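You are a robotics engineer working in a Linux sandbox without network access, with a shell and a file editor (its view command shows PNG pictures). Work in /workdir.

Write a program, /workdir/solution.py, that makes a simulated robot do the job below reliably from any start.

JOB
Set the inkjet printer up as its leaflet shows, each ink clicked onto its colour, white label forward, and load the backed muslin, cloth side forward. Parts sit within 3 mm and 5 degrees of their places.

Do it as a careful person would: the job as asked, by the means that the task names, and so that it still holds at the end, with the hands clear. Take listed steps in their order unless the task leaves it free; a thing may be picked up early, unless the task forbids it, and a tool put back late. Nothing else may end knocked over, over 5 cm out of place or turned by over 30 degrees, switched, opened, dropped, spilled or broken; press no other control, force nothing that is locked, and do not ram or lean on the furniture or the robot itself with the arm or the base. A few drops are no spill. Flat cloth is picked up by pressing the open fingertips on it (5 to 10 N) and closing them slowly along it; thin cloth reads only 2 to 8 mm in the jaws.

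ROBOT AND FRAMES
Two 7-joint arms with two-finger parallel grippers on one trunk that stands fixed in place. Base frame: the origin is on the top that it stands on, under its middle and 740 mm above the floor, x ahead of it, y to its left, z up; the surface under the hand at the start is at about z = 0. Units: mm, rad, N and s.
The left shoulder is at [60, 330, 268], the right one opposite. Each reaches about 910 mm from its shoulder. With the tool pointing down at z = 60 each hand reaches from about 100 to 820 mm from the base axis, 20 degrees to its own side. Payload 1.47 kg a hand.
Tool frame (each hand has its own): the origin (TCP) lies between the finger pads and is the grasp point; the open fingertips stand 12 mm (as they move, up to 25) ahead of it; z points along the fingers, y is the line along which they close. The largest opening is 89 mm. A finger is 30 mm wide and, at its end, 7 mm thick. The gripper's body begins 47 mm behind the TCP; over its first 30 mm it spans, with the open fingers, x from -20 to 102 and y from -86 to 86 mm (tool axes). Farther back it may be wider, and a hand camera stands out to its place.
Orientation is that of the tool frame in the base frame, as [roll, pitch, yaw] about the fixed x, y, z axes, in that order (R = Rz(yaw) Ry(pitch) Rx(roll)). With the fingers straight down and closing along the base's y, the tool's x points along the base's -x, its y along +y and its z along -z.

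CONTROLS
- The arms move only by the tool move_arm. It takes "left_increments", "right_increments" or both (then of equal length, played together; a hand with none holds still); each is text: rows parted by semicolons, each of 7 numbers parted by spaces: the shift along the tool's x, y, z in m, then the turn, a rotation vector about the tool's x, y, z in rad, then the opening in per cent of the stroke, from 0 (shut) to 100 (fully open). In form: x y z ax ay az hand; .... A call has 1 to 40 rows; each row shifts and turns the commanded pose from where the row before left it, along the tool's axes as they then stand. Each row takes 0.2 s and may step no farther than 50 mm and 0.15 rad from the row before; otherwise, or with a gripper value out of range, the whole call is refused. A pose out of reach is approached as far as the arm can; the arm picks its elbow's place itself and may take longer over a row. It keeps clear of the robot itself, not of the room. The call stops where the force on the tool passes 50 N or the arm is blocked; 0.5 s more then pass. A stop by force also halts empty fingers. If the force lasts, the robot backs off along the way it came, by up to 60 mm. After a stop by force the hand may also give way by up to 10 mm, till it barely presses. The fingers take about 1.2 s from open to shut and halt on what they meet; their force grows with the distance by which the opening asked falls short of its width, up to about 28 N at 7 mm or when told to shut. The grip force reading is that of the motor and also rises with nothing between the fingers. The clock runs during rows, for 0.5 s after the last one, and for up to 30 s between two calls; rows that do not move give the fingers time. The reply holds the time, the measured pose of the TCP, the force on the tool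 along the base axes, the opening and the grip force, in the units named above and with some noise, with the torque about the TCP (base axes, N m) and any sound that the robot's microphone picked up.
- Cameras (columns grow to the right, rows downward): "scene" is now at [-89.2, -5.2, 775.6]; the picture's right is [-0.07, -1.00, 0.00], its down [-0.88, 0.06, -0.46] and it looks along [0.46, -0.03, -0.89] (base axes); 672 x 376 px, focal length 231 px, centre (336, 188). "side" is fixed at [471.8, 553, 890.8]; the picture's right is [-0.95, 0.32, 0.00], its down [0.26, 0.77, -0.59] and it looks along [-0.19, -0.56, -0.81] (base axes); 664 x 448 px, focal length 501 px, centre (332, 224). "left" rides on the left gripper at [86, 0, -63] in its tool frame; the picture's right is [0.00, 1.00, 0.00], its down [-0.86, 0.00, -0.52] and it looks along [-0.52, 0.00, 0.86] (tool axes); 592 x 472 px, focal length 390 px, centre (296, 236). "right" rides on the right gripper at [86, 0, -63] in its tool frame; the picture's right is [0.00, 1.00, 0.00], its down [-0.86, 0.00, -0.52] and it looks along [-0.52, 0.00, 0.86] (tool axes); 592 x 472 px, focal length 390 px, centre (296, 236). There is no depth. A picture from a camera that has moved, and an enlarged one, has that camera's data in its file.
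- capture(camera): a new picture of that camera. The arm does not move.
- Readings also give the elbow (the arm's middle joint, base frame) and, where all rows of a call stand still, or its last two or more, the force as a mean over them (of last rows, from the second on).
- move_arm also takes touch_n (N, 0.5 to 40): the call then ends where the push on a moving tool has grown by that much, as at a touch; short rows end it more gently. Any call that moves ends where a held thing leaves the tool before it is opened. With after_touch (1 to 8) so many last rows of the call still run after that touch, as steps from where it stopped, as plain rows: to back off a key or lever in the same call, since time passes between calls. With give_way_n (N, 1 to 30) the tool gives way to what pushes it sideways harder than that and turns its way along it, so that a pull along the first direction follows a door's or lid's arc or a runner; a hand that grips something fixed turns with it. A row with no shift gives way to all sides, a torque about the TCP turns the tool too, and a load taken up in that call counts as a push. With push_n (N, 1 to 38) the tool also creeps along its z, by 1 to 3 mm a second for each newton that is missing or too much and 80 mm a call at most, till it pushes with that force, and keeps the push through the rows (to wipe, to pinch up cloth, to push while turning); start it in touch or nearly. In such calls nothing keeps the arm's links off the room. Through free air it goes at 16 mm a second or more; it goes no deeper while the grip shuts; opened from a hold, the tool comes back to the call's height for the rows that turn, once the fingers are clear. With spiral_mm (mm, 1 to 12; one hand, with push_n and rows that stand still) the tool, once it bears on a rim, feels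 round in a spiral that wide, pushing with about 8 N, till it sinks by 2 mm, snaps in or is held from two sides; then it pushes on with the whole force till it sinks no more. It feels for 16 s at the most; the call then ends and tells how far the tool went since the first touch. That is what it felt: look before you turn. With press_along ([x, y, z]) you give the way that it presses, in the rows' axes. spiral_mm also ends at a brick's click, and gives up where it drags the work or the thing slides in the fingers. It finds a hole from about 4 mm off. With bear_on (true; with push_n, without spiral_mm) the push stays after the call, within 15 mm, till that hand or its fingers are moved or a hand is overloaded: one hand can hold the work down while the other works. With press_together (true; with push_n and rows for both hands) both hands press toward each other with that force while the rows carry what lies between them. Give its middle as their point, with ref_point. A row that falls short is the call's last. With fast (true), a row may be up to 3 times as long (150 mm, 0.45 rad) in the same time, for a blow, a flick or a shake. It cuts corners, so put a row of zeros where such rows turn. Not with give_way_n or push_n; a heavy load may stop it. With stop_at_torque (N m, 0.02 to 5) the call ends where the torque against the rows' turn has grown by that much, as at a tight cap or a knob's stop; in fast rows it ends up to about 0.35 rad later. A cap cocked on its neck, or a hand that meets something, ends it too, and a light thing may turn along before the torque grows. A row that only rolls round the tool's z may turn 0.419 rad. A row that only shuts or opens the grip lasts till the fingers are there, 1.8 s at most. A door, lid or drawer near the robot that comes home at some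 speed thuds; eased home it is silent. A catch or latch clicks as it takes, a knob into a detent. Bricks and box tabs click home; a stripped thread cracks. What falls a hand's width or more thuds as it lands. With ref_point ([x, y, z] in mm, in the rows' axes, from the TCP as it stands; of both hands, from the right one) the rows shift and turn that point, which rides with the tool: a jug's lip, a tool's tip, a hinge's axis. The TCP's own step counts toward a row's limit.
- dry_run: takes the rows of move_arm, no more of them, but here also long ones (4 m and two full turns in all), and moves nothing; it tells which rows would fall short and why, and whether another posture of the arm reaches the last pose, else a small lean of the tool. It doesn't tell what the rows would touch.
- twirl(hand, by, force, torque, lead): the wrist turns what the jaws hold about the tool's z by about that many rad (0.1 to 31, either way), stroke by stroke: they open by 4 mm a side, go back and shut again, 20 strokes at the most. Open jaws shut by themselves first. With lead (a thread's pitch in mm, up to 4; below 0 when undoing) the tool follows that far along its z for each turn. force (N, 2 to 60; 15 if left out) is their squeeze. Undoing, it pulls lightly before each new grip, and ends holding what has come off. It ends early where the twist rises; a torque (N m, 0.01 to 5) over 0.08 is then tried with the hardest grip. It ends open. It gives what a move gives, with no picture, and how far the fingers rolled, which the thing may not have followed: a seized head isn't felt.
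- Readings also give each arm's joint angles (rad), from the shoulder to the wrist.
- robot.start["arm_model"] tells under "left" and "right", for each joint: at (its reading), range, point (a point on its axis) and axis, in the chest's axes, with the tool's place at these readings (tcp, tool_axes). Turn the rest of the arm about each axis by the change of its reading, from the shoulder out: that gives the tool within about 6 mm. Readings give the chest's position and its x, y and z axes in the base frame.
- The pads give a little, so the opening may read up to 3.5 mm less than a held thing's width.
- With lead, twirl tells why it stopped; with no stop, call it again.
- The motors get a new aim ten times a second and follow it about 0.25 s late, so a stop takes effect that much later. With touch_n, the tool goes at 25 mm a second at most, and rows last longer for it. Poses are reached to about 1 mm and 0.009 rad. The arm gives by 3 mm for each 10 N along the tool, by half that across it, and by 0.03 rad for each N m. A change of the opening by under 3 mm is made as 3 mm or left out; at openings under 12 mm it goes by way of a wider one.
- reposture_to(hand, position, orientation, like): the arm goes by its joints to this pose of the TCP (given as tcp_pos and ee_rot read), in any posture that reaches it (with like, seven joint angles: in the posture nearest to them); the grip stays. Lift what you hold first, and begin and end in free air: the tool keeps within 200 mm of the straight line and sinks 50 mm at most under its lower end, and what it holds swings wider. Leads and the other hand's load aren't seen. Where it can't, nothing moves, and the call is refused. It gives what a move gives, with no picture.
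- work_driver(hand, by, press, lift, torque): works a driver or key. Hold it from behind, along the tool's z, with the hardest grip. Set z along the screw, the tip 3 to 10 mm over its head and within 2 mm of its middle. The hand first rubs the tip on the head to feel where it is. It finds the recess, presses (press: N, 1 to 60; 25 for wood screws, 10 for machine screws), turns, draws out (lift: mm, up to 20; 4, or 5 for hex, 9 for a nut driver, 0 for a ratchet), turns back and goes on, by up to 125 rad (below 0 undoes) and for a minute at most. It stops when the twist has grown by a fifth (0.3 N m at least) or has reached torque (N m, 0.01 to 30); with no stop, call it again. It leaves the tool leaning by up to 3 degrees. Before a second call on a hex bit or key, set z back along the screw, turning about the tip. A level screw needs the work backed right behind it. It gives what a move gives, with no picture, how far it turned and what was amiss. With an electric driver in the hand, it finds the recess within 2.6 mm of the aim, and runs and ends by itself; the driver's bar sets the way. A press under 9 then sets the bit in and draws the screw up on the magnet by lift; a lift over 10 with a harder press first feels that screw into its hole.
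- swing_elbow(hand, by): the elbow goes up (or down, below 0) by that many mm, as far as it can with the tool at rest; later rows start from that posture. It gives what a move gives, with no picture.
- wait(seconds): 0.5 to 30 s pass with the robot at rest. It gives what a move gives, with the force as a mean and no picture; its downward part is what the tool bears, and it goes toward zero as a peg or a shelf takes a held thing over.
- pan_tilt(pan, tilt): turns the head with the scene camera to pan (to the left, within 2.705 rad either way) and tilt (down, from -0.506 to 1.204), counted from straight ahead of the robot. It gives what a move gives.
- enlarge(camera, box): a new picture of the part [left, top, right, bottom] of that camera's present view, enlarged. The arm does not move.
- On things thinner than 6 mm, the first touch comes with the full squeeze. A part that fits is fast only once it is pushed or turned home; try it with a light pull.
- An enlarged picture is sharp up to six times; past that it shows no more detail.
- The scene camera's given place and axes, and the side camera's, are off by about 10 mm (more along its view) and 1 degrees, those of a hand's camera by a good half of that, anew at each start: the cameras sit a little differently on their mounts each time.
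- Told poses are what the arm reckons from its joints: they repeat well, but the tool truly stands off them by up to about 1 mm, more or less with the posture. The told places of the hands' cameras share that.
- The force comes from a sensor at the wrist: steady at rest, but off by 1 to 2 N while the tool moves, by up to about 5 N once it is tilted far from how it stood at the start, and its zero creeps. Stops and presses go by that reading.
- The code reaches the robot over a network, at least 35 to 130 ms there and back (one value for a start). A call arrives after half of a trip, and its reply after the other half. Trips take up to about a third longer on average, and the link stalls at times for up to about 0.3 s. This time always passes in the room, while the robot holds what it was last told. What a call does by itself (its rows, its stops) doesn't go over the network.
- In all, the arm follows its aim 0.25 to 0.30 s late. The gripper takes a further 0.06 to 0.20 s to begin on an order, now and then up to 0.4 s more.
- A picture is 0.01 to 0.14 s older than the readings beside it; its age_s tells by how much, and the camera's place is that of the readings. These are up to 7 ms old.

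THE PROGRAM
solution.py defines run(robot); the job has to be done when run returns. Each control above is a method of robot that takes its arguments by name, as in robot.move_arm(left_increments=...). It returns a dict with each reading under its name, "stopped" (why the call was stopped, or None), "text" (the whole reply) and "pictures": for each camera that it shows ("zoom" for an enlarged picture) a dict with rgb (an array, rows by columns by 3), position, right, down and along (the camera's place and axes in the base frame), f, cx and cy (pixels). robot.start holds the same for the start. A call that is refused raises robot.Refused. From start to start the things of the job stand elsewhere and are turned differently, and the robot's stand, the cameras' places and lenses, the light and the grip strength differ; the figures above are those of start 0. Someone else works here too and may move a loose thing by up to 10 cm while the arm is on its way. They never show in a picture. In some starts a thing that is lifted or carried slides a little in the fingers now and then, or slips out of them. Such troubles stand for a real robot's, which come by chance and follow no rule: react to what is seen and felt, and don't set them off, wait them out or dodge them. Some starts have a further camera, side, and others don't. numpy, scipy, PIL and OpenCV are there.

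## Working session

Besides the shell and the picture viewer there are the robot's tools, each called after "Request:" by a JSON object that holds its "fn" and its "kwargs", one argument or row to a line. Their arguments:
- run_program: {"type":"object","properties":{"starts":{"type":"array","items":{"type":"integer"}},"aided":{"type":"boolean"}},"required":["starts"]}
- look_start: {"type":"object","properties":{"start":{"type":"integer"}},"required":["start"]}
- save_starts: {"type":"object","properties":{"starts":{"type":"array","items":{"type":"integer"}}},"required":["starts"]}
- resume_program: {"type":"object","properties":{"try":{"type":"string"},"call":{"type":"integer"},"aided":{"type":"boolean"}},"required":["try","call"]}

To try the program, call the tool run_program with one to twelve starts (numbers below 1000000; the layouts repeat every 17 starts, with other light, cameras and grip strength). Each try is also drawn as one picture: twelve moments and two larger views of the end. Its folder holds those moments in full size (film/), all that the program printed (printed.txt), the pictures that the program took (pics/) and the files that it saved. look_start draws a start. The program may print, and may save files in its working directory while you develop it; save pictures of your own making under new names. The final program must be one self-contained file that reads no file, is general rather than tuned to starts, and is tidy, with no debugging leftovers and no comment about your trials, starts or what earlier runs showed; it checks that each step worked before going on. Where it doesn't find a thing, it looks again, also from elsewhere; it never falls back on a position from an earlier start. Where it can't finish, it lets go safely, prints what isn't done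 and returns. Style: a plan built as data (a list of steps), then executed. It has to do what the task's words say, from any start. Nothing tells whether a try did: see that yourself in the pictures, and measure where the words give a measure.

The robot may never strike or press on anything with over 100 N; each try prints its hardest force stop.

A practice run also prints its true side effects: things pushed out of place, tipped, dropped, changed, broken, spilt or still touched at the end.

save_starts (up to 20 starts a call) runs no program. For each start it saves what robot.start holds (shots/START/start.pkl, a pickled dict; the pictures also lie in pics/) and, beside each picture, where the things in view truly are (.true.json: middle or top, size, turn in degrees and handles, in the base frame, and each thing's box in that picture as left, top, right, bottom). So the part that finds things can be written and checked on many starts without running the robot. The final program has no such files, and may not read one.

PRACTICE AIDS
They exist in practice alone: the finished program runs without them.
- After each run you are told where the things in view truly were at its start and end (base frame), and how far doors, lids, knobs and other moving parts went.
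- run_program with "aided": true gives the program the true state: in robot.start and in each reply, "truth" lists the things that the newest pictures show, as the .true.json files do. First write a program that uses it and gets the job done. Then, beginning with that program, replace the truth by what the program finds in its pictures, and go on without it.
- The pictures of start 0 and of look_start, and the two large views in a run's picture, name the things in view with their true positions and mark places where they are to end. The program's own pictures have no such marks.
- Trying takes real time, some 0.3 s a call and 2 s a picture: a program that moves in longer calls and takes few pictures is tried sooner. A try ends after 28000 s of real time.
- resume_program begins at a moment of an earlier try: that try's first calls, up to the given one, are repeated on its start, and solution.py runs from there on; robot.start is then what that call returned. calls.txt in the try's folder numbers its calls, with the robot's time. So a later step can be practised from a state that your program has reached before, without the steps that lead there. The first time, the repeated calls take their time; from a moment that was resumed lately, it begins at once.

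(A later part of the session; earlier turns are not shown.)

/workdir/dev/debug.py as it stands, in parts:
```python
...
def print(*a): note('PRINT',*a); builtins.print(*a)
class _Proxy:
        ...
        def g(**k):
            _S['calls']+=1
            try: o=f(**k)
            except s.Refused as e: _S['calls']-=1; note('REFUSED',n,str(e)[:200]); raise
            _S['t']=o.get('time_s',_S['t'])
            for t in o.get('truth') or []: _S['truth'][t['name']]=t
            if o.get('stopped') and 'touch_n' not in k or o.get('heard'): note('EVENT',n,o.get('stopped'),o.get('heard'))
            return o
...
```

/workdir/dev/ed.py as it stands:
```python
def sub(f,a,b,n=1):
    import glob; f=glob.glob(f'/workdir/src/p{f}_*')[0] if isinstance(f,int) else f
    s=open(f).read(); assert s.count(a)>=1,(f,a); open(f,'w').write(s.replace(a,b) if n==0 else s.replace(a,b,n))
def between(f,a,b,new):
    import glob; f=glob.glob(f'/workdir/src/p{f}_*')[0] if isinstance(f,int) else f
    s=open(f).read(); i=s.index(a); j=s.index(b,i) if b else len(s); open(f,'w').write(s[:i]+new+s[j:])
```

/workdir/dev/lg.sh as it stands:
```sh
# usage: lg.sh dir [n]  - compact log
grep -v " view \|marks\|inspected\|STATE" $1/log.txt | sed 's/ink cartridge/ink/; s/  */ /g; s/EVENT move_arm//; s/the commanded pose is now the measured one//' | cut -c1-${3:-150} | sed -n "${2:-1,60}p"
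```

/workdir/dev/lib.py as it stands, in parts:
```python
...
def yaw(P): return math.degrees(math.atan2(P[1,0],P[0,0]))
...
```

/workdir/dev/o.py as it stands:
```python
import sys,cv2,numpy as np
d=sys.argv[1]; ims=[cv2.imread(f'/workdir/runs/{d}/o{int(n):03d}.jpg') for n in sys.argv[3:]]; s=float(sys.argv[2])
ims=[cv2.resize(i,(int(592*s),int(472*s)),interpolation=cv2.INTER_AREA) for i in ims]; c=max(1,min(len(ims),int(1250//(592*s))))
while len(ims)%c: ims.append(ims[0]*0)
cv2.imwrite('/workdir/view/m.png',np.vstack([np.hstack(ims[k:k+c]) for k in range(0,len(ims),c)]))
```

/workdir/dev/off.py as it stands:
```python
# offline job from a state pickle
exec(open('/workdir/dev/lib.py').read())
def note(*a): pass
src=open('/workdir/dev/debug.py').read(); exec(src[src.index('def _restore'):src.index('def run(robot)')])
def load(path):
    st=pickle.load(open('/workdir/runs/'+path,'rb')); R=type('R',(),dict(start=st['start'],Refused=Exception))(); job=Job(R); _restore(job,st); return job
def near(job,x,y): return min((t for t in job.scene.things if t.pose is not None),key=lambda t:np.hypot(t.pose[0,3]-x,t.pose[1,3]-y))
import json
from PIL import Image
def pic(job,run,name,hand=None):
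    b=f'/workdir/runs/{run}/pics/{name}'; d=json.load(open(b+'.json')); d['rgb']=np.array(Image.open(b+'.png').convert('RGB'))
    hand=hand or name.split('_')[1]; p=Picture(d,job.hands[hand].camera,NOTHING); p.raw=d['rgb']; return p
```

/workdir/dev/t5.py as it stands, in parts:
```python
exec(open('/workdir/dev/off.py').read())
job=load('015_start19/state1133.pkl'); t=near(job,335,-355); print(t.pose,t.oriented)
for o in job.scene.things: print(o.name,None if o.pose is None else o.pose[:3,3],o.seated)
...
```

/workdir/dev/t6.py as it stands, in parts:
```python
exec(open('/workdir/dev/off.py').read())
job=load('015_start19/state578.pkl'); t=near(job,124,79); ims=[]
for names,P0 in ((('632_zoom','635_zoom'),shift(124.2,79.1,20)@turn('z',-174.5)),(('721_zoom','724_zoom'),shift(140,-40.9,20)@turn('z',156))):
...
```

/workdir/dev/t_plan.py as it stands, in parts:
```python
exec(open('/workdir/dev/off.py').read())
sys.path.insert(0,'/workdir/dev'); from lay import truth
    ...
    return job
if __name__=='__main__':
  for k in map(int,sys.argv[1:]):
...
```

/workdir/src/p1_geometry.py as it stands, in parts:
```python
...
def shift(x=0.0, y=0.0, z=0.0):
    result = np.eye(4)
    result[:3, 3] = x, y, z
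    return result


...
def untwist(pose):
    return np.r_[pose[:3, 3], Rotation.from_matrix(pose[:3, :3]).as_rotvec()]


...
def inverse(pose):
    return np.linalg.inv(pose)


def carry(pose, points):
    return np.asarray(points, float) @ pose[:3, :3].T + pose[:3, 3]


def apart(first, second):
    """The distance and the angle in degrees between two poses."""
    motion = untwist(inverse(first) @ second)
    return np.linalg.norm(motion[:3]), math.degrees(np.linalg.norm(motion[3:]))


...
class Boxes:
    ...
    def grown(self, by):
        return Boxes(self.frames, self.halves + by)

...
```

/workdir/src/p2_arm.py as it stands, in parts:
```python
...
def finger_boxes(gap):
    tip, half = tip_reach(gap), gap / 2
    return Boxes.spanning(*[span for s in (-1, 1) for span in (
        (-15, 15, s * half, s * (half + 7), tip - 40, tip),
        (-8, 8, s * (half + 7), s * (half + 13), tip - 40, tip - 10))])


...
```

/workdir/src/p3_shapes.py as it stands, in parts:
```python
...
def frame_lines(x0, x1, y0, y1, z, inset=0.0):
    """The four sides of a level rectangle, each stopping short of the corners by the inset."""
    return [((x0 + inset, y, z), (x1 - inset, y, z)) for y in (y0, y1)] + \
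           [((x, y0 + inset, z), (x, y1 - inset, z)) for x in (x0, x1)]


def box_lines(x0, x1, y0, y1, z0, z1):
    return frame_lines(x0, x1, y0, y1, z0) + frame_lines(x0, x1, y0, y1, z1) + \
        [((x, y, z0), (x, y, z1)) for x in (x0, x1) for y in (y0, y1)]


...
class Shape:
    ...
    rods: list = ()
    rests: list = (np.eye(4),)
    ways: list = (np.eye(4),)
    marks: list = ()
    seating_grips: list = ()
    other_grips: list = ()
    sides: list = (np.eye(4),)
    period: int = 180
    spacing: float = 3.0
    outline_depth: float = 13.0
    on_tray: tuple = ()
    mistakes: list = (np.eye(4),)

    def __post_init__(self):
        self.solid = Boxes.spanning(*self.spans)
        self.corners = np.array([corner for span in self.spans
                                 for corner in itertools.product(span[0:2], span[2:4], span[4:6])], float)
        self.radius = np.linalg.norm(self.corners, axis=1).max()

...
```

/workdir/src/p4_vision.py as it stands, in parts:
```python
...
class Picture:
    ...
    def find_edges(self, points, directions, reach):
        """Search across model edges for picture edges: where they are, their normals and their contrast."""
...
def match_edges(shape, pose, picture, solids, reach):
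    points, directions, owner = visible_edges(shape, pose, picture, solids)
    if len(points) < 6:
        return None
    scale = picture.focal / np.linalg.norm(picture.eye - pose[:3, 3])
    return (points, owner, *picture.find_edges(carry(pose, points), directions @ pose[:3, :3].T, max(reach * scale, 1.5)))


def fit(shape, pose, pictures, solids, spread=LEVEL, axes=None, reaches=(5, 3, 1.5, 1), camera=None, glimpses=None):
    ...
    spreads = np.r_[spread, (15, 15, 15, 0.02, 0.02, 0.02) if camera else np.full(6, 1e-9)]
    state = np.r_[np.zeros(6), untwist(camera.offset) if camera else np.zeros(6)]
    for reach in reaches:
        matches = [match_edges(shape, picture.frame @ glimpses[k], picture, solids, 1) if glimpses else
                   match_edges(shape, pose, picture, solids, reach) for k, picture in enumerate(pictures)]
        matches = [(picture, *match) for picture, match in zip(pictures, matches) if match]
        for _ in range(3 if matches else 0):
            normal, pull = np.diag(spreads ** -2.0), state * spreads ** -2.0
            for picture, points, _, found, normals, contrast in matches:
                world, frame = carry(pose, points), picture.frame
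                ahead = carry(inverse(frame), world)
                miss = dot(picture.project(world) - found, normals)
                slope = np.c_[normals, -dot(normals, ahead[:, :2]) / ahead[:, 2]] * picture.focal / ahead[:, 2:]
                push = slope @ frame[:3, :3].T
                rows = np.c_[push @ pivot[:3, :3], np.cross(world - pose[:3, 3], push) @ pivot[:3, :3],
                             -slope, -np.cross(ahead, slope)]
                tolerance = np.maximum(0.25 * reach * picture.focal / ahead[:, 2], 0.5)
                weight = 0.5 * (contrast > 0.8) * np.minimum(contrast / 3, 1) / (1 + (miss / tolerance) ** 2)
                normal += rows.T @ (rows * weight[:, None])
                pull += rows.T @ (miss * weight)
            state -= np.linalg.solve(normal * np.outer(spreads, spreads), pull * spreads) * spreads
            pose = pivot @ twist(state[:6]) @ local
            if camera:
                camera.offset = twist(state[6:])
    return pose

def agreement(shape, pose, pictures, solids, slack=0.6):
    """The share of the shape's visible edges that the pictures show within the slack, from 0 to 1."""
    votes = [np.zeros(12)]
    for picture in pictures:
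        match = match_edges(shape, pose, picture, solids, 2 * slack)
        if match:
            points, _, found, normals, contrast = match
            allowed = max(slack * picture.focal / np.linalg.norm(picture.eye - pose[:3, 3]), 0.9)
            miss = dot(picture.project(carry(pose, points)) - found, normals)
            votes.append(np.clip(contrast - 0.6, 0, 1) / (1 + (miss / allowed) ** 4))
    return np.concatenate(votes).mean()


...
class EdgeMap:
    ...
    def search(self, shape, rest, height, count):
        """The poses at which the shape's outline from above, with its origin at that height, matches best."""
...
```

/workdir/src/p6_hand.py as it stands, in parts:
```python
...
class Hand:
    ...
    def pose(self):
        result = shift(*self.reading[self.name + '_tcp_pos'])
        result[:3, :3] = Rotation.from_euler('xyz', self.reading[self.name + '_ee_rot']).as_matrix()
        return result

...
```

```bash
cd /workdir; sh dev/lg.sh runs/016_start19 121,150 150 | grep -v "host\|insert"; grep -A3 -B6 "^1386 .*advance grey" runs/016_start19/log.txt | cut -c1-170; ls -l --time-style=full-iso runs/016_start19/{o001.jpg,log.txt}; tail -1 runs/016_start19/log.txt
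```

```text
1941 2478s top -5.26 [0.7, 1.5, -1.0]
1980 2537s advance yellow ink None 159.61 -39.92 177.03
1980 2537s advance red ink [0.86 0.3 0.23] 224.37 -48.83 148.22
1990 2550s hover ink (233.2,-259.7,13.0|143/90) 0.80 o77 right [-0.39 0.31 -0.87] ~red in[ 1.22 -1.67 -0.03]
1999 2563s REFUSED reposture_to it found no way there; nothing moved
1999 2563s refused swing [-0.01, -0.45, 0.0, 2.85, 0.34, 1.19, 0.47] [-0.53, 0.07, -0.0, 2.59, 0.88, 1.33, -2.72] [ 238.56 -264.98 106.04] [ 350. -303
2007 2581s hold ink (350.9,-282.0,94.4|-90/1) 0.91 1 o78 [-2.3 0.8 -0.9|0.1 0.4 0.1] ~red in[ 0.94 -1.01 0.41]
2013 2591s down ink (349.6,-279.5,26.9|-90/0) 0.90 ~red in[ 0.62 -0.5 0.92]
2023 2603s advance red ink [0.82 0.28 0.23] 247.81 -35.83 4.44
2034 2616s hover ink (348.5,-280.6,26.0|-90/0) 0.81 o81 left [-0. 0. -1.] ~red in[-0.53 -1.59 0. ]
2049 2634s hold ink (286.1,-41.7,142.3|-85/1) 0.76 18 o82 [-0.3 -1.4 0.5|-0.3 -0.3 -0.1] ~red in[ 0.11 -1.73 -0.73]
2055 2643s PRINT red ink: something is in the way of the red ink
2062 2649s hold ink (348.6,-280.7,96.7|-90/0) 0.85 18 o85 [0.3 -0.1 -0.2|-0.2 -0.3 0.0] ~red in[ 0.63 -1.74 -1.32]
2068 2659s down ink (349.0,-279.8,25.8|-90/0) -0.22 ~red in[ 0.03 -1.79 -1.22]
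2080 2675s advance red ink [0.83 0.31 0.27] 247.20 -35.83 5.91
2091 2688s hover ink (348.2,-279.7,26.0|-89/0) 0.79 o88 left [ 0. 0. -1.] ~red in[-0.82 -1.74 0. ]
1378 1771s top 0.54 [0.9, -0.2, 0.3]
1379 1773s STATE grey ink
1383 1777s view ink cartridge (278.2,29.4,63.8|-84/0) 0.83 o23 ~grey i[-0.77 -1.56 1.84]
1386 1782s view ink cartridge (279.0,29.7,62.1|-84/0) 0.85 o24 ~grey i[-0.05 -1.26 0.06]
1386 1782s marks [ 0.47 -0.27 -0.41 0.33 nan nan 0.65 -1. ]
1386 1782s inspected ink cartridge (279.4,29.7,63.1|-84/90) 0.85 ~grey i[ 0.4 -1.26 1.06]
1386 1782s advance grey ink [0.53 0.52 0.51] 0.68 1.22 90.00
1386 1782s STATE yellow ink
1386 1782s advance yellow ink [1.02 0.87 0.23] 363.20 -48.83 132.77
1397 1801s hover ink cartridge (379.8,-375.1,13.0|28/90) 0.85 o25 right [-0.24 -0.11 -0.96] ~yellow[ 1.85 -1.09 -0.01]
-rw-r--r-- 1 agent agent 33459 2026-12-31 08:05:31.961811719 +0000 runs/016_start19/log.txt
-rw-r--r-- 1 agent agent 36827 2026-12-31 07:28:26.935025174 +0000 runs/016_start19/o001.jpg
2766 3590s END cpu 42.84
```

```bash
cd /workdir; awk '$1>=1920 && $1<=1980' runs/016_start19/log.txt | cut -c1-160; python3 dev/o.py 016_start19 0.7 23 24 69 70 71 72
```

```text
1922 2449s insert (-1, -3) 5.88 [-1.1 -4.0 16.9|0.1 0.0 0.1] [2.6, 1.3, -0.8]
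1926 2455s insert (0, -2) 2.58 [-0.4 -2.9 13.6|-0.1 0.1 -0.4] [0.7, 1.6, -0.5]
1941 2478s top -5.26 [0.7, 1.5, -1.0]
1942 2479s STATE yellow ink
1946 2484s view ink cartridge (287.8,-19.4,61.2|-84/0) 0.46 o69 ~pink i[ 5.84 -14.42 -0.77]
1949 2489s view ink cartridge (281.6,-20.1,59.7|-84/0) 0.41 o70 ~pink i[ -0.39 -15.12 -2.34]
1952 2496s view ink cartridge (284.2,-19.8,63.6|-83/0) 0.44 o71 ~pink i[ 2.21 -14.81 1.57]
1968 2518s view ink cartridge (440.4,124.6,27.4|62/0) 0.09 o72 ~sheet [ -4.62 -144.38 -31.59]
1971 2522s view ink cartridge (445.7,132.5,31.3|84/0) 0.11 o73 ~sheet [ 0.69 -136.45 -27.66]
1974 2528s view ink cartridge (440.8,129.3,20.0|89/0) 0.15 o74 ~sheet [ -4.19 -139.68 -39. ]
1977 2532s view ink cartridge (327.8,130.6,26.9|90/3) 0.58 o75 ~black [ 50.82 81.64 -35.14]
1980 2537s view ink cartridge (336.0,131.0,19.7|90/3) 0.61 o76 ~black [ 59.05 82. -42.27]
1980 2537s marks [ 0.05 0.02 0.04 -0.06 nan nan -0.08 0.05]
1980 2537s inspected ink cartridge (328.2,130.9,21.9|89/172) 0.61 ~black [ 51.21 81.94 -40.09]
1980 2537s advance yellow ink None 159.61 -39.92 177.03
1980 2537s STATE red ink
1980 2537s advance red ink [0.86 0.3 0.23] 224.37 -48.83 148.22
```

View /workdir/view/m.png

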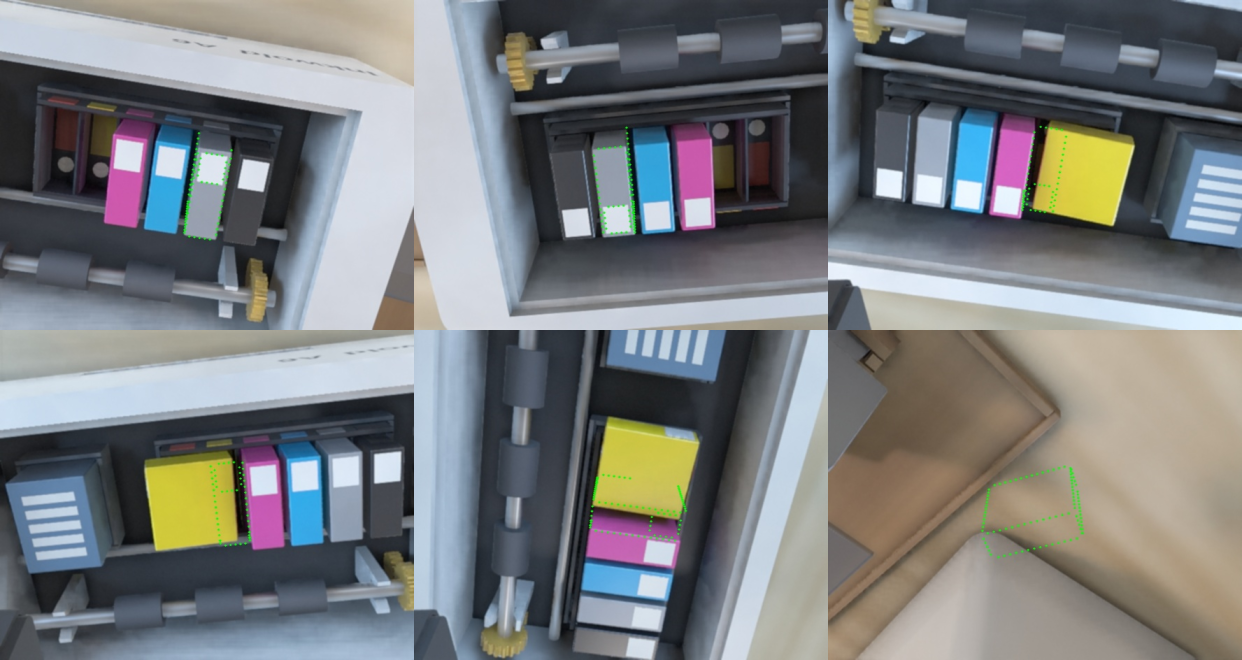

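```bash
cd /workdir; python3 - <<'E'
import cv2,numpy as np
ims=[]
for n in (37,40,56,66,18):
    i=cv2.imread(f'runs/016_start19/o{n:03d}.jpg'); g=(i[...,1].astype(int)-np.maximum(i[...,0],i[...,2])>150); ys,xs=np.nonzero(g); cx=int(xs.mean())
    ims.append(cv2.resize(i[190:430,cx-45:cx+45],None,fx=2.8,fy=2.8,interpolation=cv2.INTER_CUBIC))
cv2.imwrite('view/m.png',np.hstack(ims))
E
```

```text
(no output)
```

View /workdir/view/m.png

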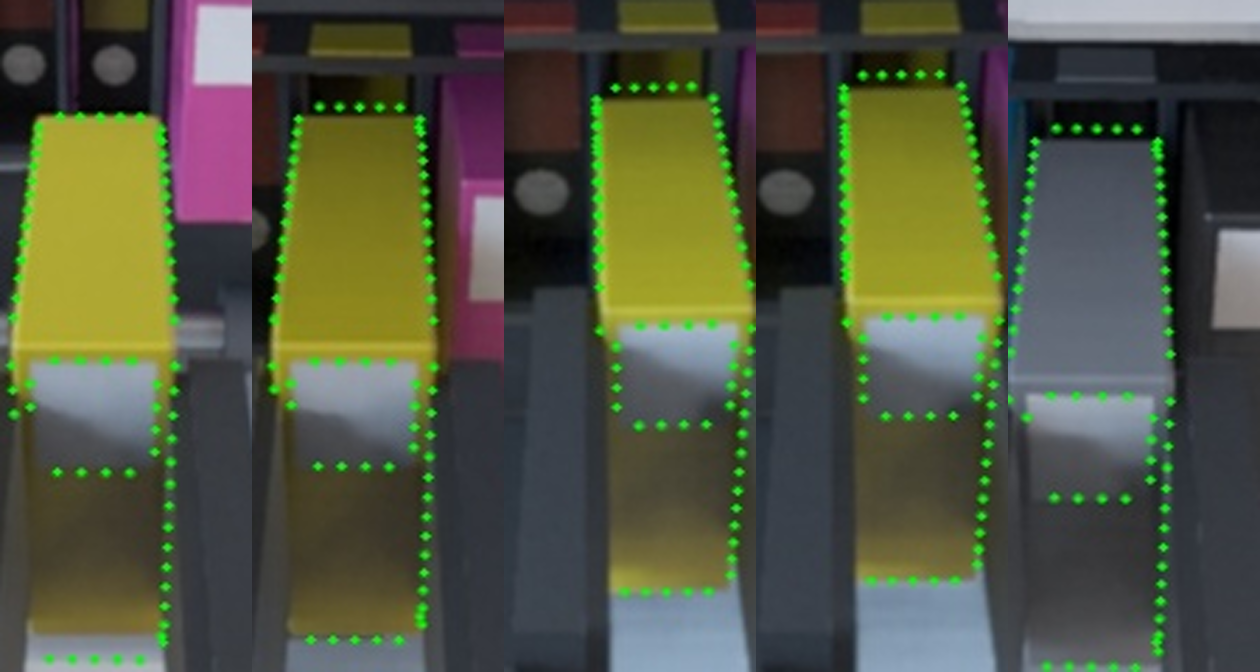

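```bash
cd /workdir; cat > dev/t9.py <<'E'
exec(open('/workdir/dev/off.py').read())
import re
job=load('015_start19/state1133.pkl'); D=[]
for run in ('015_start19','016_start19'):
    files={int(os.path.basename(f).split('_')[0]):os.path.basename(f)[:-4] for f in glob.glob(f'/workdir/runs/{run}/pics/*.png') if 'zoom' not in f}
    for l in open(f'/workdir/runs/{run}/log.txt'):
        m=re.match(r'(\d+) \d+s hold ink cartridge \((.*?)\|(-?\d+)/(\d+)\).*~(.{6})\[(.*)\]',l)
        if not m or int(m[4])>10: continue
        c=int(m[1]); est=np.array(m[2].split(','),float); true=est-np.array(m[6].split(),float)
        off=0 if run[2]=='6' else 14
        cands=[k for k in files if abs(k-c-off)<=0] 
        if not cands: continue
        n=files[cands[0]]; h=job.hands[n.split('_')[1]]; p=pic(job,run,n); tool=p.told@inverse(h.camera.seat)
        if tool[2,2]>-.99 or np.linalg.norm(tool[:2,3]-true[:2])>12: continue
        p.screens=finger_boxes(14.4).grown(.8).at(tool)
        nom=min((tool@inverse(g.pose) for g in CARTRIDGE.seating_grips),key=lambda P:abs((yaw(P)-int(m[3])+180)%360-180))
        D.append((c,m[5],n.split('_')[1],p,tool,nom,true,est))
def ev(f,show_=False):
    E=[]
    for c,nm,h,p,tool,nom,true,est in D:
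        P=f(p,tool,nom); e=(P[:3,3]-true)@tool[:3,:3]; E.append(e)
        if show_: print(c,nm,h[0],'err',e,'true-nom',(true-nom[:3,3])@tool[:3,:3],'rot %.1f'%math.degrees(untwist(inverse(tool)@P@inverse(nom)@tool)[4]),'%.2f'%agreement(LABELLED_CARTRIDGE,P,[p],NOTHING))
    E=np.array(E); hs=np.array([d[2] for d in D]); print(*[f"{h} n{(hs==h).sum()} mean {E[hs==h].mean(0)} sd {E[hs==h].std(0)}" for h in ('left','right')])
if __name__=='__main__':
  print(len(D))
  ev(lambda p,t,n:n)
  ev(lambda p,t,n:fit(LABELLED_CARTRIDGE,n,[p],NOTHING,(3,.3,3,.004,.06,.004),t))
  cross=replace(LABELLED_CARTRIDGE,lines=[l for l in LABELLED_CARTRIDGE.lines if l[0][0]!=l[1][0]],spacing=1.2)
  ev(lambda p,t,n:fit(cross,n,[p],NOTHING,(3,.01,3,1e-4,.06,1e-4),t,reaches=(5,4,3,2,1.5,1)),True)
E
ls runs/015_start19/pics | grep -v json | sort -n | head -8 | tr '\n' ' '; ls runs/016_start19/pics | grep -v json | sort -n | head -12 | tr '\n' ' '; python3 dev/t9.py
```

```text
291_zoom.png 305_left.png 319_left.png 326_left.png 349_zoom.png 352_zoom.png 361_left.png 378_left.png 1199_zoom.png 1202_zoom.png 1205_zoom.png 1208_right.png 1211_right.png 1214_right.png 1217_zoom.png 1220_zoom.png 1230_right.png 1249_right.png 1262_zoom.png 1265_zoom.png 0
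left n0 mean nan sd nan right n0 mean nan sd nan
left n0 mean nan sd nan right n0 mean nan sd nan
left n0 mean nan sd nan right n0 mean nan sd nan/workdir/dev/t9.py:23: RuntimeWarning: Mean of empty slice.
  E=np.array(E); hs=np.array([d[2] for d in D]); print(*[f"{h} n{(hs==h).sum()} mean {E[hs==h].mean(0)} sd {E[hs==h].std(0)}" for h in ('left','right')])
numpy/_core/_methods.py:144: RuntimeWarning: invalid value encountered in scalar divide
  ret = ret.dtype.type(ret / rcount)
numpy/_core/_methods.py:222: RuntimeWarning: Degrees of freedom <= 0 for slice
  ret = _var(a, axis=axis, dtype=dtype, out=out, ddof=ddof,
numpy/_core/_methods.py:180: RuntimeWarning: invalid value encountered in divide
  arrmean = um.true_divide(arrmean, div, out=arrmean,
numpy/_core/_methods.py:214: RuntimeWarning: invalid value encountered in scalar divide
  ret = ret.dtype.type(ret / rcount)
```

```bash
cd /workdir; python3 - <<'E'
s=open('dev/t9.py').read()
s=s.replace("    for l in open(f'/workdir/runs/{run}/log.txt'):","    small=lambda f:cv2.resize(cv2.imread(f),(37,30),interpolation=cv2.INTER_AREA).astype(float); thumbs={k:255*(small(f'/workdir/runs/{run}/pics/{n}.png')/255)**.7 for k,n in files.items()}\n    for l in open(f'/workdir/runs/{run}/log.txt'):")
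s=s.replace("        cands=[k for k in files if abs(k-c-off)<=0] \n","        o=small(f'/workdir/runs/{run}/o%03d.jpg'%int(re.search(r' o(\\d+) ',l)[1])); cands=sorted((k for k in files if 0<k-c<150),key=lambda k:np.abs(thumbs[k]-o).mean()+.01*abs(k-c-60))\n")
open('dev/t9.py','w').write(s)
E
python3 dev/t9.py 2>&1 | cut -c1-150
```

```text
53
left n38 mean [ 0.22  0.05 -0.62] sd [1.15 1.   1.18] right n15 mean [ 1.53  1.   -1.05] sd [1.29 0.4  1.81]
left n38 mean [ 0.77 -1.17 -0.13] sd [1.76 0.88 1.97] right n15 mean [ 1.45  0.64 -0.64] sd [1.05 0.46 1.47]
340 black  l err [ 0.74 -0.74  1.17] true-nom [-1.68  0.74 -0.26] rot -0.3 0.50
346 black  l err [-0.47 -0.69  1.2 ] true-nom [-0.68  0.69 -0.18] rot -0.4 0.53
470 blue i l err [ 0.28 -1.23  0.73] true-nom [-0.96  1.23  0.39] rot -0.1 0.54
476 blue i l err [ 0.22 -0.6   0.73] true-nom [-1.    0.6   0.43] rot -0.2 0.54
528 pink i r err [-0.38  1.19  1.38] true-nom [-0.56 -1.19 -1.68] rot 0.0 0.66
534 pink i r err [0.13 1.84 0.92] true-nom [-1.29 -1.84 -1.03] rot 0.0 0.66
569 pink i r err [-0.65  0.65  1.69] true-nom [-1.3  -0.65  2.4 ] rot -2.0 0.73
617 pink i r err [ 1.85  0.83 -2.61] true-nom [ 0.06 -0.83  1.64] rot -1.8 0.71
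623 pink i r err [-0.57  0.81  1.09] true-nom [ 0.21 -0.81  1.49] rot -0.3 0.80
658 pink i r err [-0.7   1.87  1.8 ] true-nom [ 0.07 -1.87  0.91] rot -0.7 0.73
703 pink i l err [ 3.69 -0.21 -5.26] true-nom [1.63 0.21 0.83] rot -2.9 0.43
709 pink i l err [-0.3  -0.46  0.5 ] true-nom [1.72 0.46 0.82] rot -0.2 0.54
744 pink i l err [0.08 1.65 0.95] true-nom [ 1.12 -1.65  0.66] rot -0.1 0.37
792 pink i l err [0.13 0.61 0.24] true-nom [-1.02 -0.61 -0.82] rot -0.4 0.40
798 pink i l err [ 0.16 -0.18  1.27] true-nom [-1.15  0.18 -1.79] rot -0.4 0.49
847 pink i r err [0.19 0.83 0.84] true-nom [-1.6  -0.83  0.19] rot 0.5 0.63
853 pink i r err [-0.1   1.16  0.46] true-nom [-1.28 -1.16  0.56] rot 0.9 0.65
888 pink i r err [0.53 0.87 0.05] true-nom [-1.33 -0.87  4.88] rot 0.3 0.65
902 pink i r err [ 2.61  0.83 -5.08] true-nom [-0.56 -0.83  5.01] rot -1.0 0.55
954 pink i l err [-0.16  0.03  0.65] true-nom [-0.85 -0.03  1.06] rot 0.0 0.40
960 pink i l err [ 0.26 -0.17  0.65] true-nom [-1.42  0.17  1.14] rot -0.2 0.53
1266 grey i l err [-0.09 -0.23  0.83] true-nom [-2.26  0.23  0.67] rot -0.2 0.48
1272 grey i l err [-0.52  0.1   0.8 ] true-nom [-2.   -0.1   0.84] rot -0.4 0.44
1532 yellow l err [ 6.42  0.67 -8.77] true-nom [-0.83 -0.67  3.41] rot -4.3 0.41
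1538 yellow l err [ 0.69  0.03 -0.12] true-nom [-0.76 -0.03  3.38] rot -0.6 0.50
1726 yellow r err [-0.1   1.08  1.55] true-nom [-3.51 -1.08 -0.24] rot -0.7 0.82
1732 yellow r err [-0.35  0.92  1.13] true-nom [-3.38 -0.92  0.22] rot -0.8 0.82
1811 yellow r err [0.43 0.26 0.58] true-nom [-4.09 -0.26  0.49] rot -1.0 0.80
1851 yellow r err [-0.36  0.83  0.73] true-nom [-1.86 -0.83  0.72] rot 0.1 0.76
1857 yellow r err [-0.08  1.12  1.61] true-nom [-2.45 -1.12  0.19] rot 0.1 0.79
2049 red in l err [ 0.12 -1.    0.65] true-nom [-0.76  1.    0.1 ] rot -0.3 0.51
2062 red in l err [-0.7  -0.38  1.37] true-nom [ 0.08  0.38 -0.66] rot -0.3 0.48
2104 red in l err [-0.54 -0.59  1.03] true-nom [-0.47  0.59  0.69] rot -0.2 0.55
2117 red in l err [-0.49 -1.    0.94] true-nom [-0.45  1.    0.73] rot -0.2 0.50
2163 red in l err [-0.22 -0.62  0.85] true-nom [0.08 0.62 0.51] rot -0.3 0.47
2176 red in l err [-0.82 -0.11  1.25] true-nom [0.64 0.11 0.19] rot -0.4 0.48
2222 red in l err [-0.58 -0.09  1.15] true-nom [-0.37  0.09  0.37] rot -0.3 0.44
2235 red in l err [ 0.27 -0.6   0.78] true-nom [-1.18  0.6   0.73] rot -0.4 0.40
2281 red in l err [-0.4  -1.08  1.35] true-nom [-0.63  1.08  0.23] rot -0.3 0.48
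2294 red in l err [ 0.06 -0.23  1.03] true-nom [-1.04  0.23  0.52] rot -0.4 0.45
2338 red in l err [-0.08 -0.47  1.3 ] true-nom [-1.69  0.47 -0.16] rot -0.5 0.48
2351 red in l err [-0.39 -0.82  0.56] true-nom [-1.3   0.82  0.51] rot -0.4 0.46
2397 red in l err [-0.57 -1.08  1.41] true-nom [-0.25  1.08  0.48] rot -0.4 0.57
2494 red in l err [-0.89 -0.1   1.31] true-nom [1.25 0.1  0.4 ] rot -0.2 0.37
2508 red in l err [-0.06  1.73 -2.24] true-nom [ 1.58 -1.73  4.6 ] rot 7.4 0.30
2554 red in l err [-0.68  0.41  1.6 ] true-nom [ 0.57 -0.41  0.38] rot -0.9 0.39
2568 red in l err [-1.42  2.06  1.69] true-nom [ 1.43 -2.06  0.11] rot -1.1 0.37
2614 red in l err [-0.25 -0.23  1.16] true-nom [0.59 0.23 0.26] rot -0.5 0.38
2628 red in l err [ 0.09  1.83 -0.74] true-nom [ 1.22 -1.83  3.14] rot -1.7 0.37
2677 red in l err [-0.52  0.64  1.24] true-nom [ 1.09 -0.64 -0.52] rot -0.4 0.39
2691 red in l err [-1.53  2.79  0.76] true-nom [ 2.22 -2.79 -0.23] rot -0.6 0.36
2740 red in l err [-0.73 -0.16  1.58] true-nom [-0.89  0.16  0.36] rot -0.6 0.37
2754 red in l err [-1.8   2.33  1.69] true-nom [ 0.25 -2.33  0.14] rot -0.7 0.33
left n38 mean [-0.03  0.05  0.46] sd [1.35 1.   1.94] right n15 mean [0.16 1.   0.41] sd [0.89 0.4  1.79]
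```

```bash
cd /workdir; cat > dev/t10.py <<'E'
__name__='x'; exec(open('/workdir/dev/t9.py').read())
D=[d for d in D if d[0]<2400]
cross=replace(LABELLED_CARTRIDGE,lines=[l for l in LABELLED_CARTRIDGE.lines if l[0][0]!=l[1][0]],spacing=1.0)
def multi(reaches,bonus,slack,lam=0):
    def f(p,t,n):
        n=fit(LABELLED_CARTRIDGE,n,[p],NOTHING,(.01,2,.01,1e-4,1e-4,1e-4),t,reaches=(2,1.5,1)); R=[]
        for x,z in itertools.product((0,-3,3,-6,6),(0,3,-3,6)):
            P=fit(cross,t@shift(x,0,z)@inverse(t)@n,[p],NOTHING,(3,.01,3,1e-4,.06,1e-4),t,reaches=reaches)
            d,a=apart(P,n); R.append((agreement(cross,P,[p],NOTHING,slack)+lam*agreement(LABELLED_CARTRIDGE,P,[p],NOTHING,.4)-bonus*(d+a),P))
        return max(R,key=lambda r:r[0])[1]
    return f
t0=time.time()
ev(multi((2,1.5,1),.01,.3)); print(time.time()-t0)
ev(multi((2,1.5,1),.02,.3,1))
ev(multi((2,1.5,1),.02,.3),True)
E
python3 dev/t10.py 2>&1 | cut -c1-150
```

```text
left n28 mean [-0.01 -1.25  0.73] sd [0.6  0.49 0.71] right n15 mean [-0.05  0.61  0.79] sd [0.61 0.48 0.79]
4.7983808517456055
left n28 mean [-0.08 -1.25  0.83] sd [0.43 0.49 0.41] right n15 mean [0.2  0.61 0.38] sd [0.77 0.48 1.24]
340 black  l err [ 0.88 -1.75  1.04] true-nom [-1.68  0.74 -0.26] rot -0.2 0.62
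346 black  l err [-0.44 -1.56  1.17] true-nom [-0.68  0.69 -0.18] rot -0.4 0.68
470 blue i l err [ 0.3  -1.77  0.7 ] true-nom [-0.96  1.23  0.39] rot -0.2 0.59
476 blue i l err [ 0.25 -1.23  0.71] true-nom [-1.    0.6   0.43] rot -0.2 0.60
528 pink i r err [-0.43  1.04  1.41] true-nom [-0.56 -1.19 -1.68] rot -0.0 0.68
534 pink i r err [0.1  1.67 0.95] true-nom [-1.29 -1.84 -1.03] rot 0.0 0.68
569 pink i r err [-0.77  0.12  1.85] true-nom [-1.3  -0.65  2.4 ] rot -2.0 0.78
617 pink i r err [-0.19  0.36  0.75] true-nom [ 0.06 -0.83  1.64] rot -0.2 0.70
623 pink i r err [-0.54  0.28  1.06] true-nom [ 0.21 -0.81  1.49] rot -0.3 0.67
658 pink i r err [-0.74  1.42  1.86] true-nom [ 0.07 -1.87  0.91] rot -0.7 0.81
703 pink i l err [ 0.18 -1.51  0.19] true-nom [1.63 0.21 0.83] rot -0.1 0.74
709 pink i l err [-0.2  -0.86  0.4 ] true-nom [1.72 0.46 0.82] rot -0.1 0.53
744 pink i l err [0.   0.09 0.99] true-nom [ 1.12 -1.65  0.66] rot -0.1 0.77
792 pink i l err [ 0.12 -0.76  0.22] true-nom [-1.02 -0.61 -0.82] rot -0.4 0.80
798 pink i l err [ 0.15 -0.51  1.27] true-nom [-1.15  0.18 -1.79] rot -0.4 0.53
847 pink i r err [0.18 0.29 0.84] true-nom [-1.6  -0.83  0.19] rot 0.5 0.75
853 pink i r err [-0.04  0.72  0.4 ] true-nom [-1.28 -1.16  0.56] rot 0.9 0.71
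888 pink i r err [0.53 0.91 0.05] true-nom [-1.33 -0.87  4.88] rot 0.3 0.65
902 pink i r err [-0.36  0.96  0.06] true-nom [-0.56 -0.83  5.01] rot 0.6 0.62
954 pink i l err [-0.14 -1.5   0.63] true-nom [-0.85 -0.03  1.06] rot 0.1 0.75
960 pink i l err [ 0.33 -0.75  0.56] true-nom [-1.42  0.17  1.14] rot -0.2 0.53
1266 grey i l err [ 0.02 -1.29  0.73] true-nom [-2.26  0.23  0.67] rot -0.2 0.70
1272 grey i l err [-0.46 -0.95  0.74] true-nom [-2.   -0.1   0.84] rot -0.4 0.71
1532 yellow l err [ 2.29 -0.67 -2.35] true-nom [-0.83 -0.67  3.41] rot -1.6 0.75
1538 yellow l err [ 0.75 -0.64 -0.2 ] true-nom [-0.76 -0.03  3.38] rot -0.6 0.49
1726 yellow r err [ 1.75  0.38 -1.35] true-nom [-3.51 -1.08 -0.24] rot -2.0 0.80
1732 yellow r err [-0.31  0.29  1.08] true-nom [-3.38 -0.92  0.22] rot -0.8 0.66
1811 yellow r err [ 0.47 -0.15  0.53] true-nom [-4.09 -0.26  0.49] rot -1.0 0.80
1851 yellow r err [-0.35  0.31  0.71] true-nom [-1.86 -0.83  0.72] rot 0.1 0.72
1857 yellow r err [-0.08  0.61  1.61] true-nom [-2.45 -1.12  0.19] rot 0.1 0.70
2049 red in l err [ 0.14 -1.69  0.63] true-nom [-0.76  1.    0.1 ] rot -0.3 0.59
2062 red in l err [-0.64 -1.11  1.32] true-nom [ 0.08  0.38 -0.66] rot -0.4 0.56
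2104 red in l err [-0.63 -1.11  1.12] true-nom [-0.47  0.59  0.69] rot -0.2 0.57
2117 red in l err [-0.58 -1.58  1.04] true-nom [-0.45  1.    0.73] rot -0.2 0.53
2163 red in l err [-0.2  -1.6   0.84] true-nom [0.08 0.62 0.51] rot -0.4 0.62
2176 red in l err [-0.73 -0.98  1.15] true-nom [0.64 0.11 0.19] rot -0.4 0.58
2222 red in l err [-0.54 -1.29  1.13] true-nom [-0.37  0.09  0.37] rot -0.3 0.68
2235 red in l err [ 0.34 -1.99  0.71] true-nom [-1.18  0.6   0.73] rot -0.5 0.71
2281 red in l err [-0.33 -2.08  1.3 ] true-nom [-0.63  1.08  0.23] rot -0.3 0.60
2294 red in l err [ 0.16 -1.24  0.94] true-nom [-1.04  0.23  0.52] rot -0.4 0.62
2338 red in l err [ 0.03 -1.38  1.19] true-nom [-1.69  0.47 -0.16] rot -0.4 0.60
2351 red in l err [-0.28 -1.73  0.47] true-nom [-1.3   0.82  0.51] rot -0.4 0.57
2397 red in l err [-0.63 -1.67  1.48] true-nom [-0.25  1.08  0.48] rot -0.4 0.56
left n28 mean [ 0.01 -1.25  0.72] sd [0.6  0.49 0.7 ] right n15 mean [-0.05  0.61  0.79] sd [0.61 0.48 0.79]
```

```bash
cd /workdir; python3 - <<'E'
exec(open('/workdir/dev/ed.py').read())
sub(4,"""    return (points, owner, *picture.find_edges(carry(pose, points), directions @ pose[:3, :3].T, max(reach * scale, 1.5)))
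""","""    shares = np.minimum(1, shape.say / np.bincount(owner)[owner])
    return (points, shares, *picture.find_edges(carry(pose, points), directions @ pose[:3, :3].T, max(reach * scale, 1.5)))
""")
sub(4,"for picture, points, _, found, normals, contrast in matches:","for picture, points, shares, found, normals, contrast in matches:")
sub(4,"weight = 0.5 * (contrast > 0.8)","weight = 0.5 * shares * (contrast > 0.8)")
sub(4,"""    votes = [np.zeros(12)]
""","""    votes, total = 0, 12
""")
sub(4,"points, _, found, normals, contrast = match","points, shares, found, normals, contrast = match")
sub(4,"""            votes.append(np.clip(contrast - 0.6, 0, 1) / (1 + (miss / allowed) ** 4))
    return np.concatenate(votes).mean()""","""            votes += (shares * np.clip(contrast - 0.6, 0, 1) / (1 + (miss / allowed) ** 4)).sum()
            total += shares.sum()
    return votes / total""")
sub(3,"    spacing: float = 3.0\n","    spacing: float = 3.0\n    say: int = 1000\n")
E
cat > dev/t10.py <<'E'
__name__='x'; exec(open('/workdir/dev/t9.py').read())
D=[d for d in D if d[0]<2400]
def model(i,sp,say,side=True):
    L=[l for l in box_lines(-7,7,-21+i,21-i,-20+i,20-i) if not (l[0][1]<0 and l[1][1]<0 and l[0][2]>0 and l[1][2]>0)]+frame_lines(-5.5,5.5,-19,-5.9,20.3)
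    return replace(CARTRIDGE,lines=L,spacing=sp,say=say)
def multi(M,reaches,bonus,slack):
    def f(p,t,n):
        R=[]
        for x,z in itertools.product((0,-3,3,-6,6),(0,3,-3,6)):
            P=fit(M,t@shift(x,0,z)@inverse(t)@n,[p],NOTHING,(3,1,3,.002,.06,.002),t,reaches=reaches)
            d,a=apart(P,n); R.append((agreement(M,P,[p],NOTHING,slack)-bonus*(d+a),P))
        return max(R,key=lambda r:r[0])[1]
    return f
for i,sp,say,b,sl in ((0,1.5,6,.005,.3),(0.2,1.5,6,.005,.3),(0.2,1.5,3,.005,.3),(0.2,1.5,6,.01,.3),(0.35,1.5,6,.005,.3),(0.2,1,10,.005,.3)):
    print(i,sp,say,b,sl,end=' '); ev(multi(model(i,sp,say),(2.5,1.5,1),b,sl))
E
python3 dev/t10.py 2>&1 | cut -c1-170
```

```text
0 1.5 6 0.005 0.3 left n28 mean [ 0.41 -1.05  0.4 ] sd [1.59 0.4  1.23] right n15 mean [ 1.19  0.76 -0.33] sd [1.7  0.5  1.52]
0.2 1.5 6 0.005 0.3 left n28 mean [ 0.81 -1.   -0.09] sd [0.42 0.43 0.38] right n15 mean [ 0.79  0.77 -0.02] sd [0.59 0.46 0.5 ]
0.2 1.5 3 0.005 0.3 left n28 mean [ 0.74 -1.03  0.04] sd [0.5  0.41 0.64] right n15 mean [ 0.98  0.74 -0.18] sd [0.78 0.45 0.64]
0.2 1.5 6 0.01 0.3 left n28 mean [ 0.81 -1.   -0.09] sd [0.43 0.43 0.39] right n15 mean [ 0.79  0.77 -0.02] sd [0.59 0.46 0.5 ]
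0.35 1.5 6 0.005 0.3 left n28 mean [ 3.59 -1.06 -2.18] sd [3.07 0.4  2.77] right n15 mean [ 2.19  0.64 -1.37] sd [1.02 0.46 0.86]
0.2 1 10 0.005 0.3 left n28 mean [ 0.79 -1.04 -0.1 ] sd [0.39 0.39 0.39] right n15 mean [ 0.96  0.74 -0.29] sd [0.7  0.47 0.96]
```

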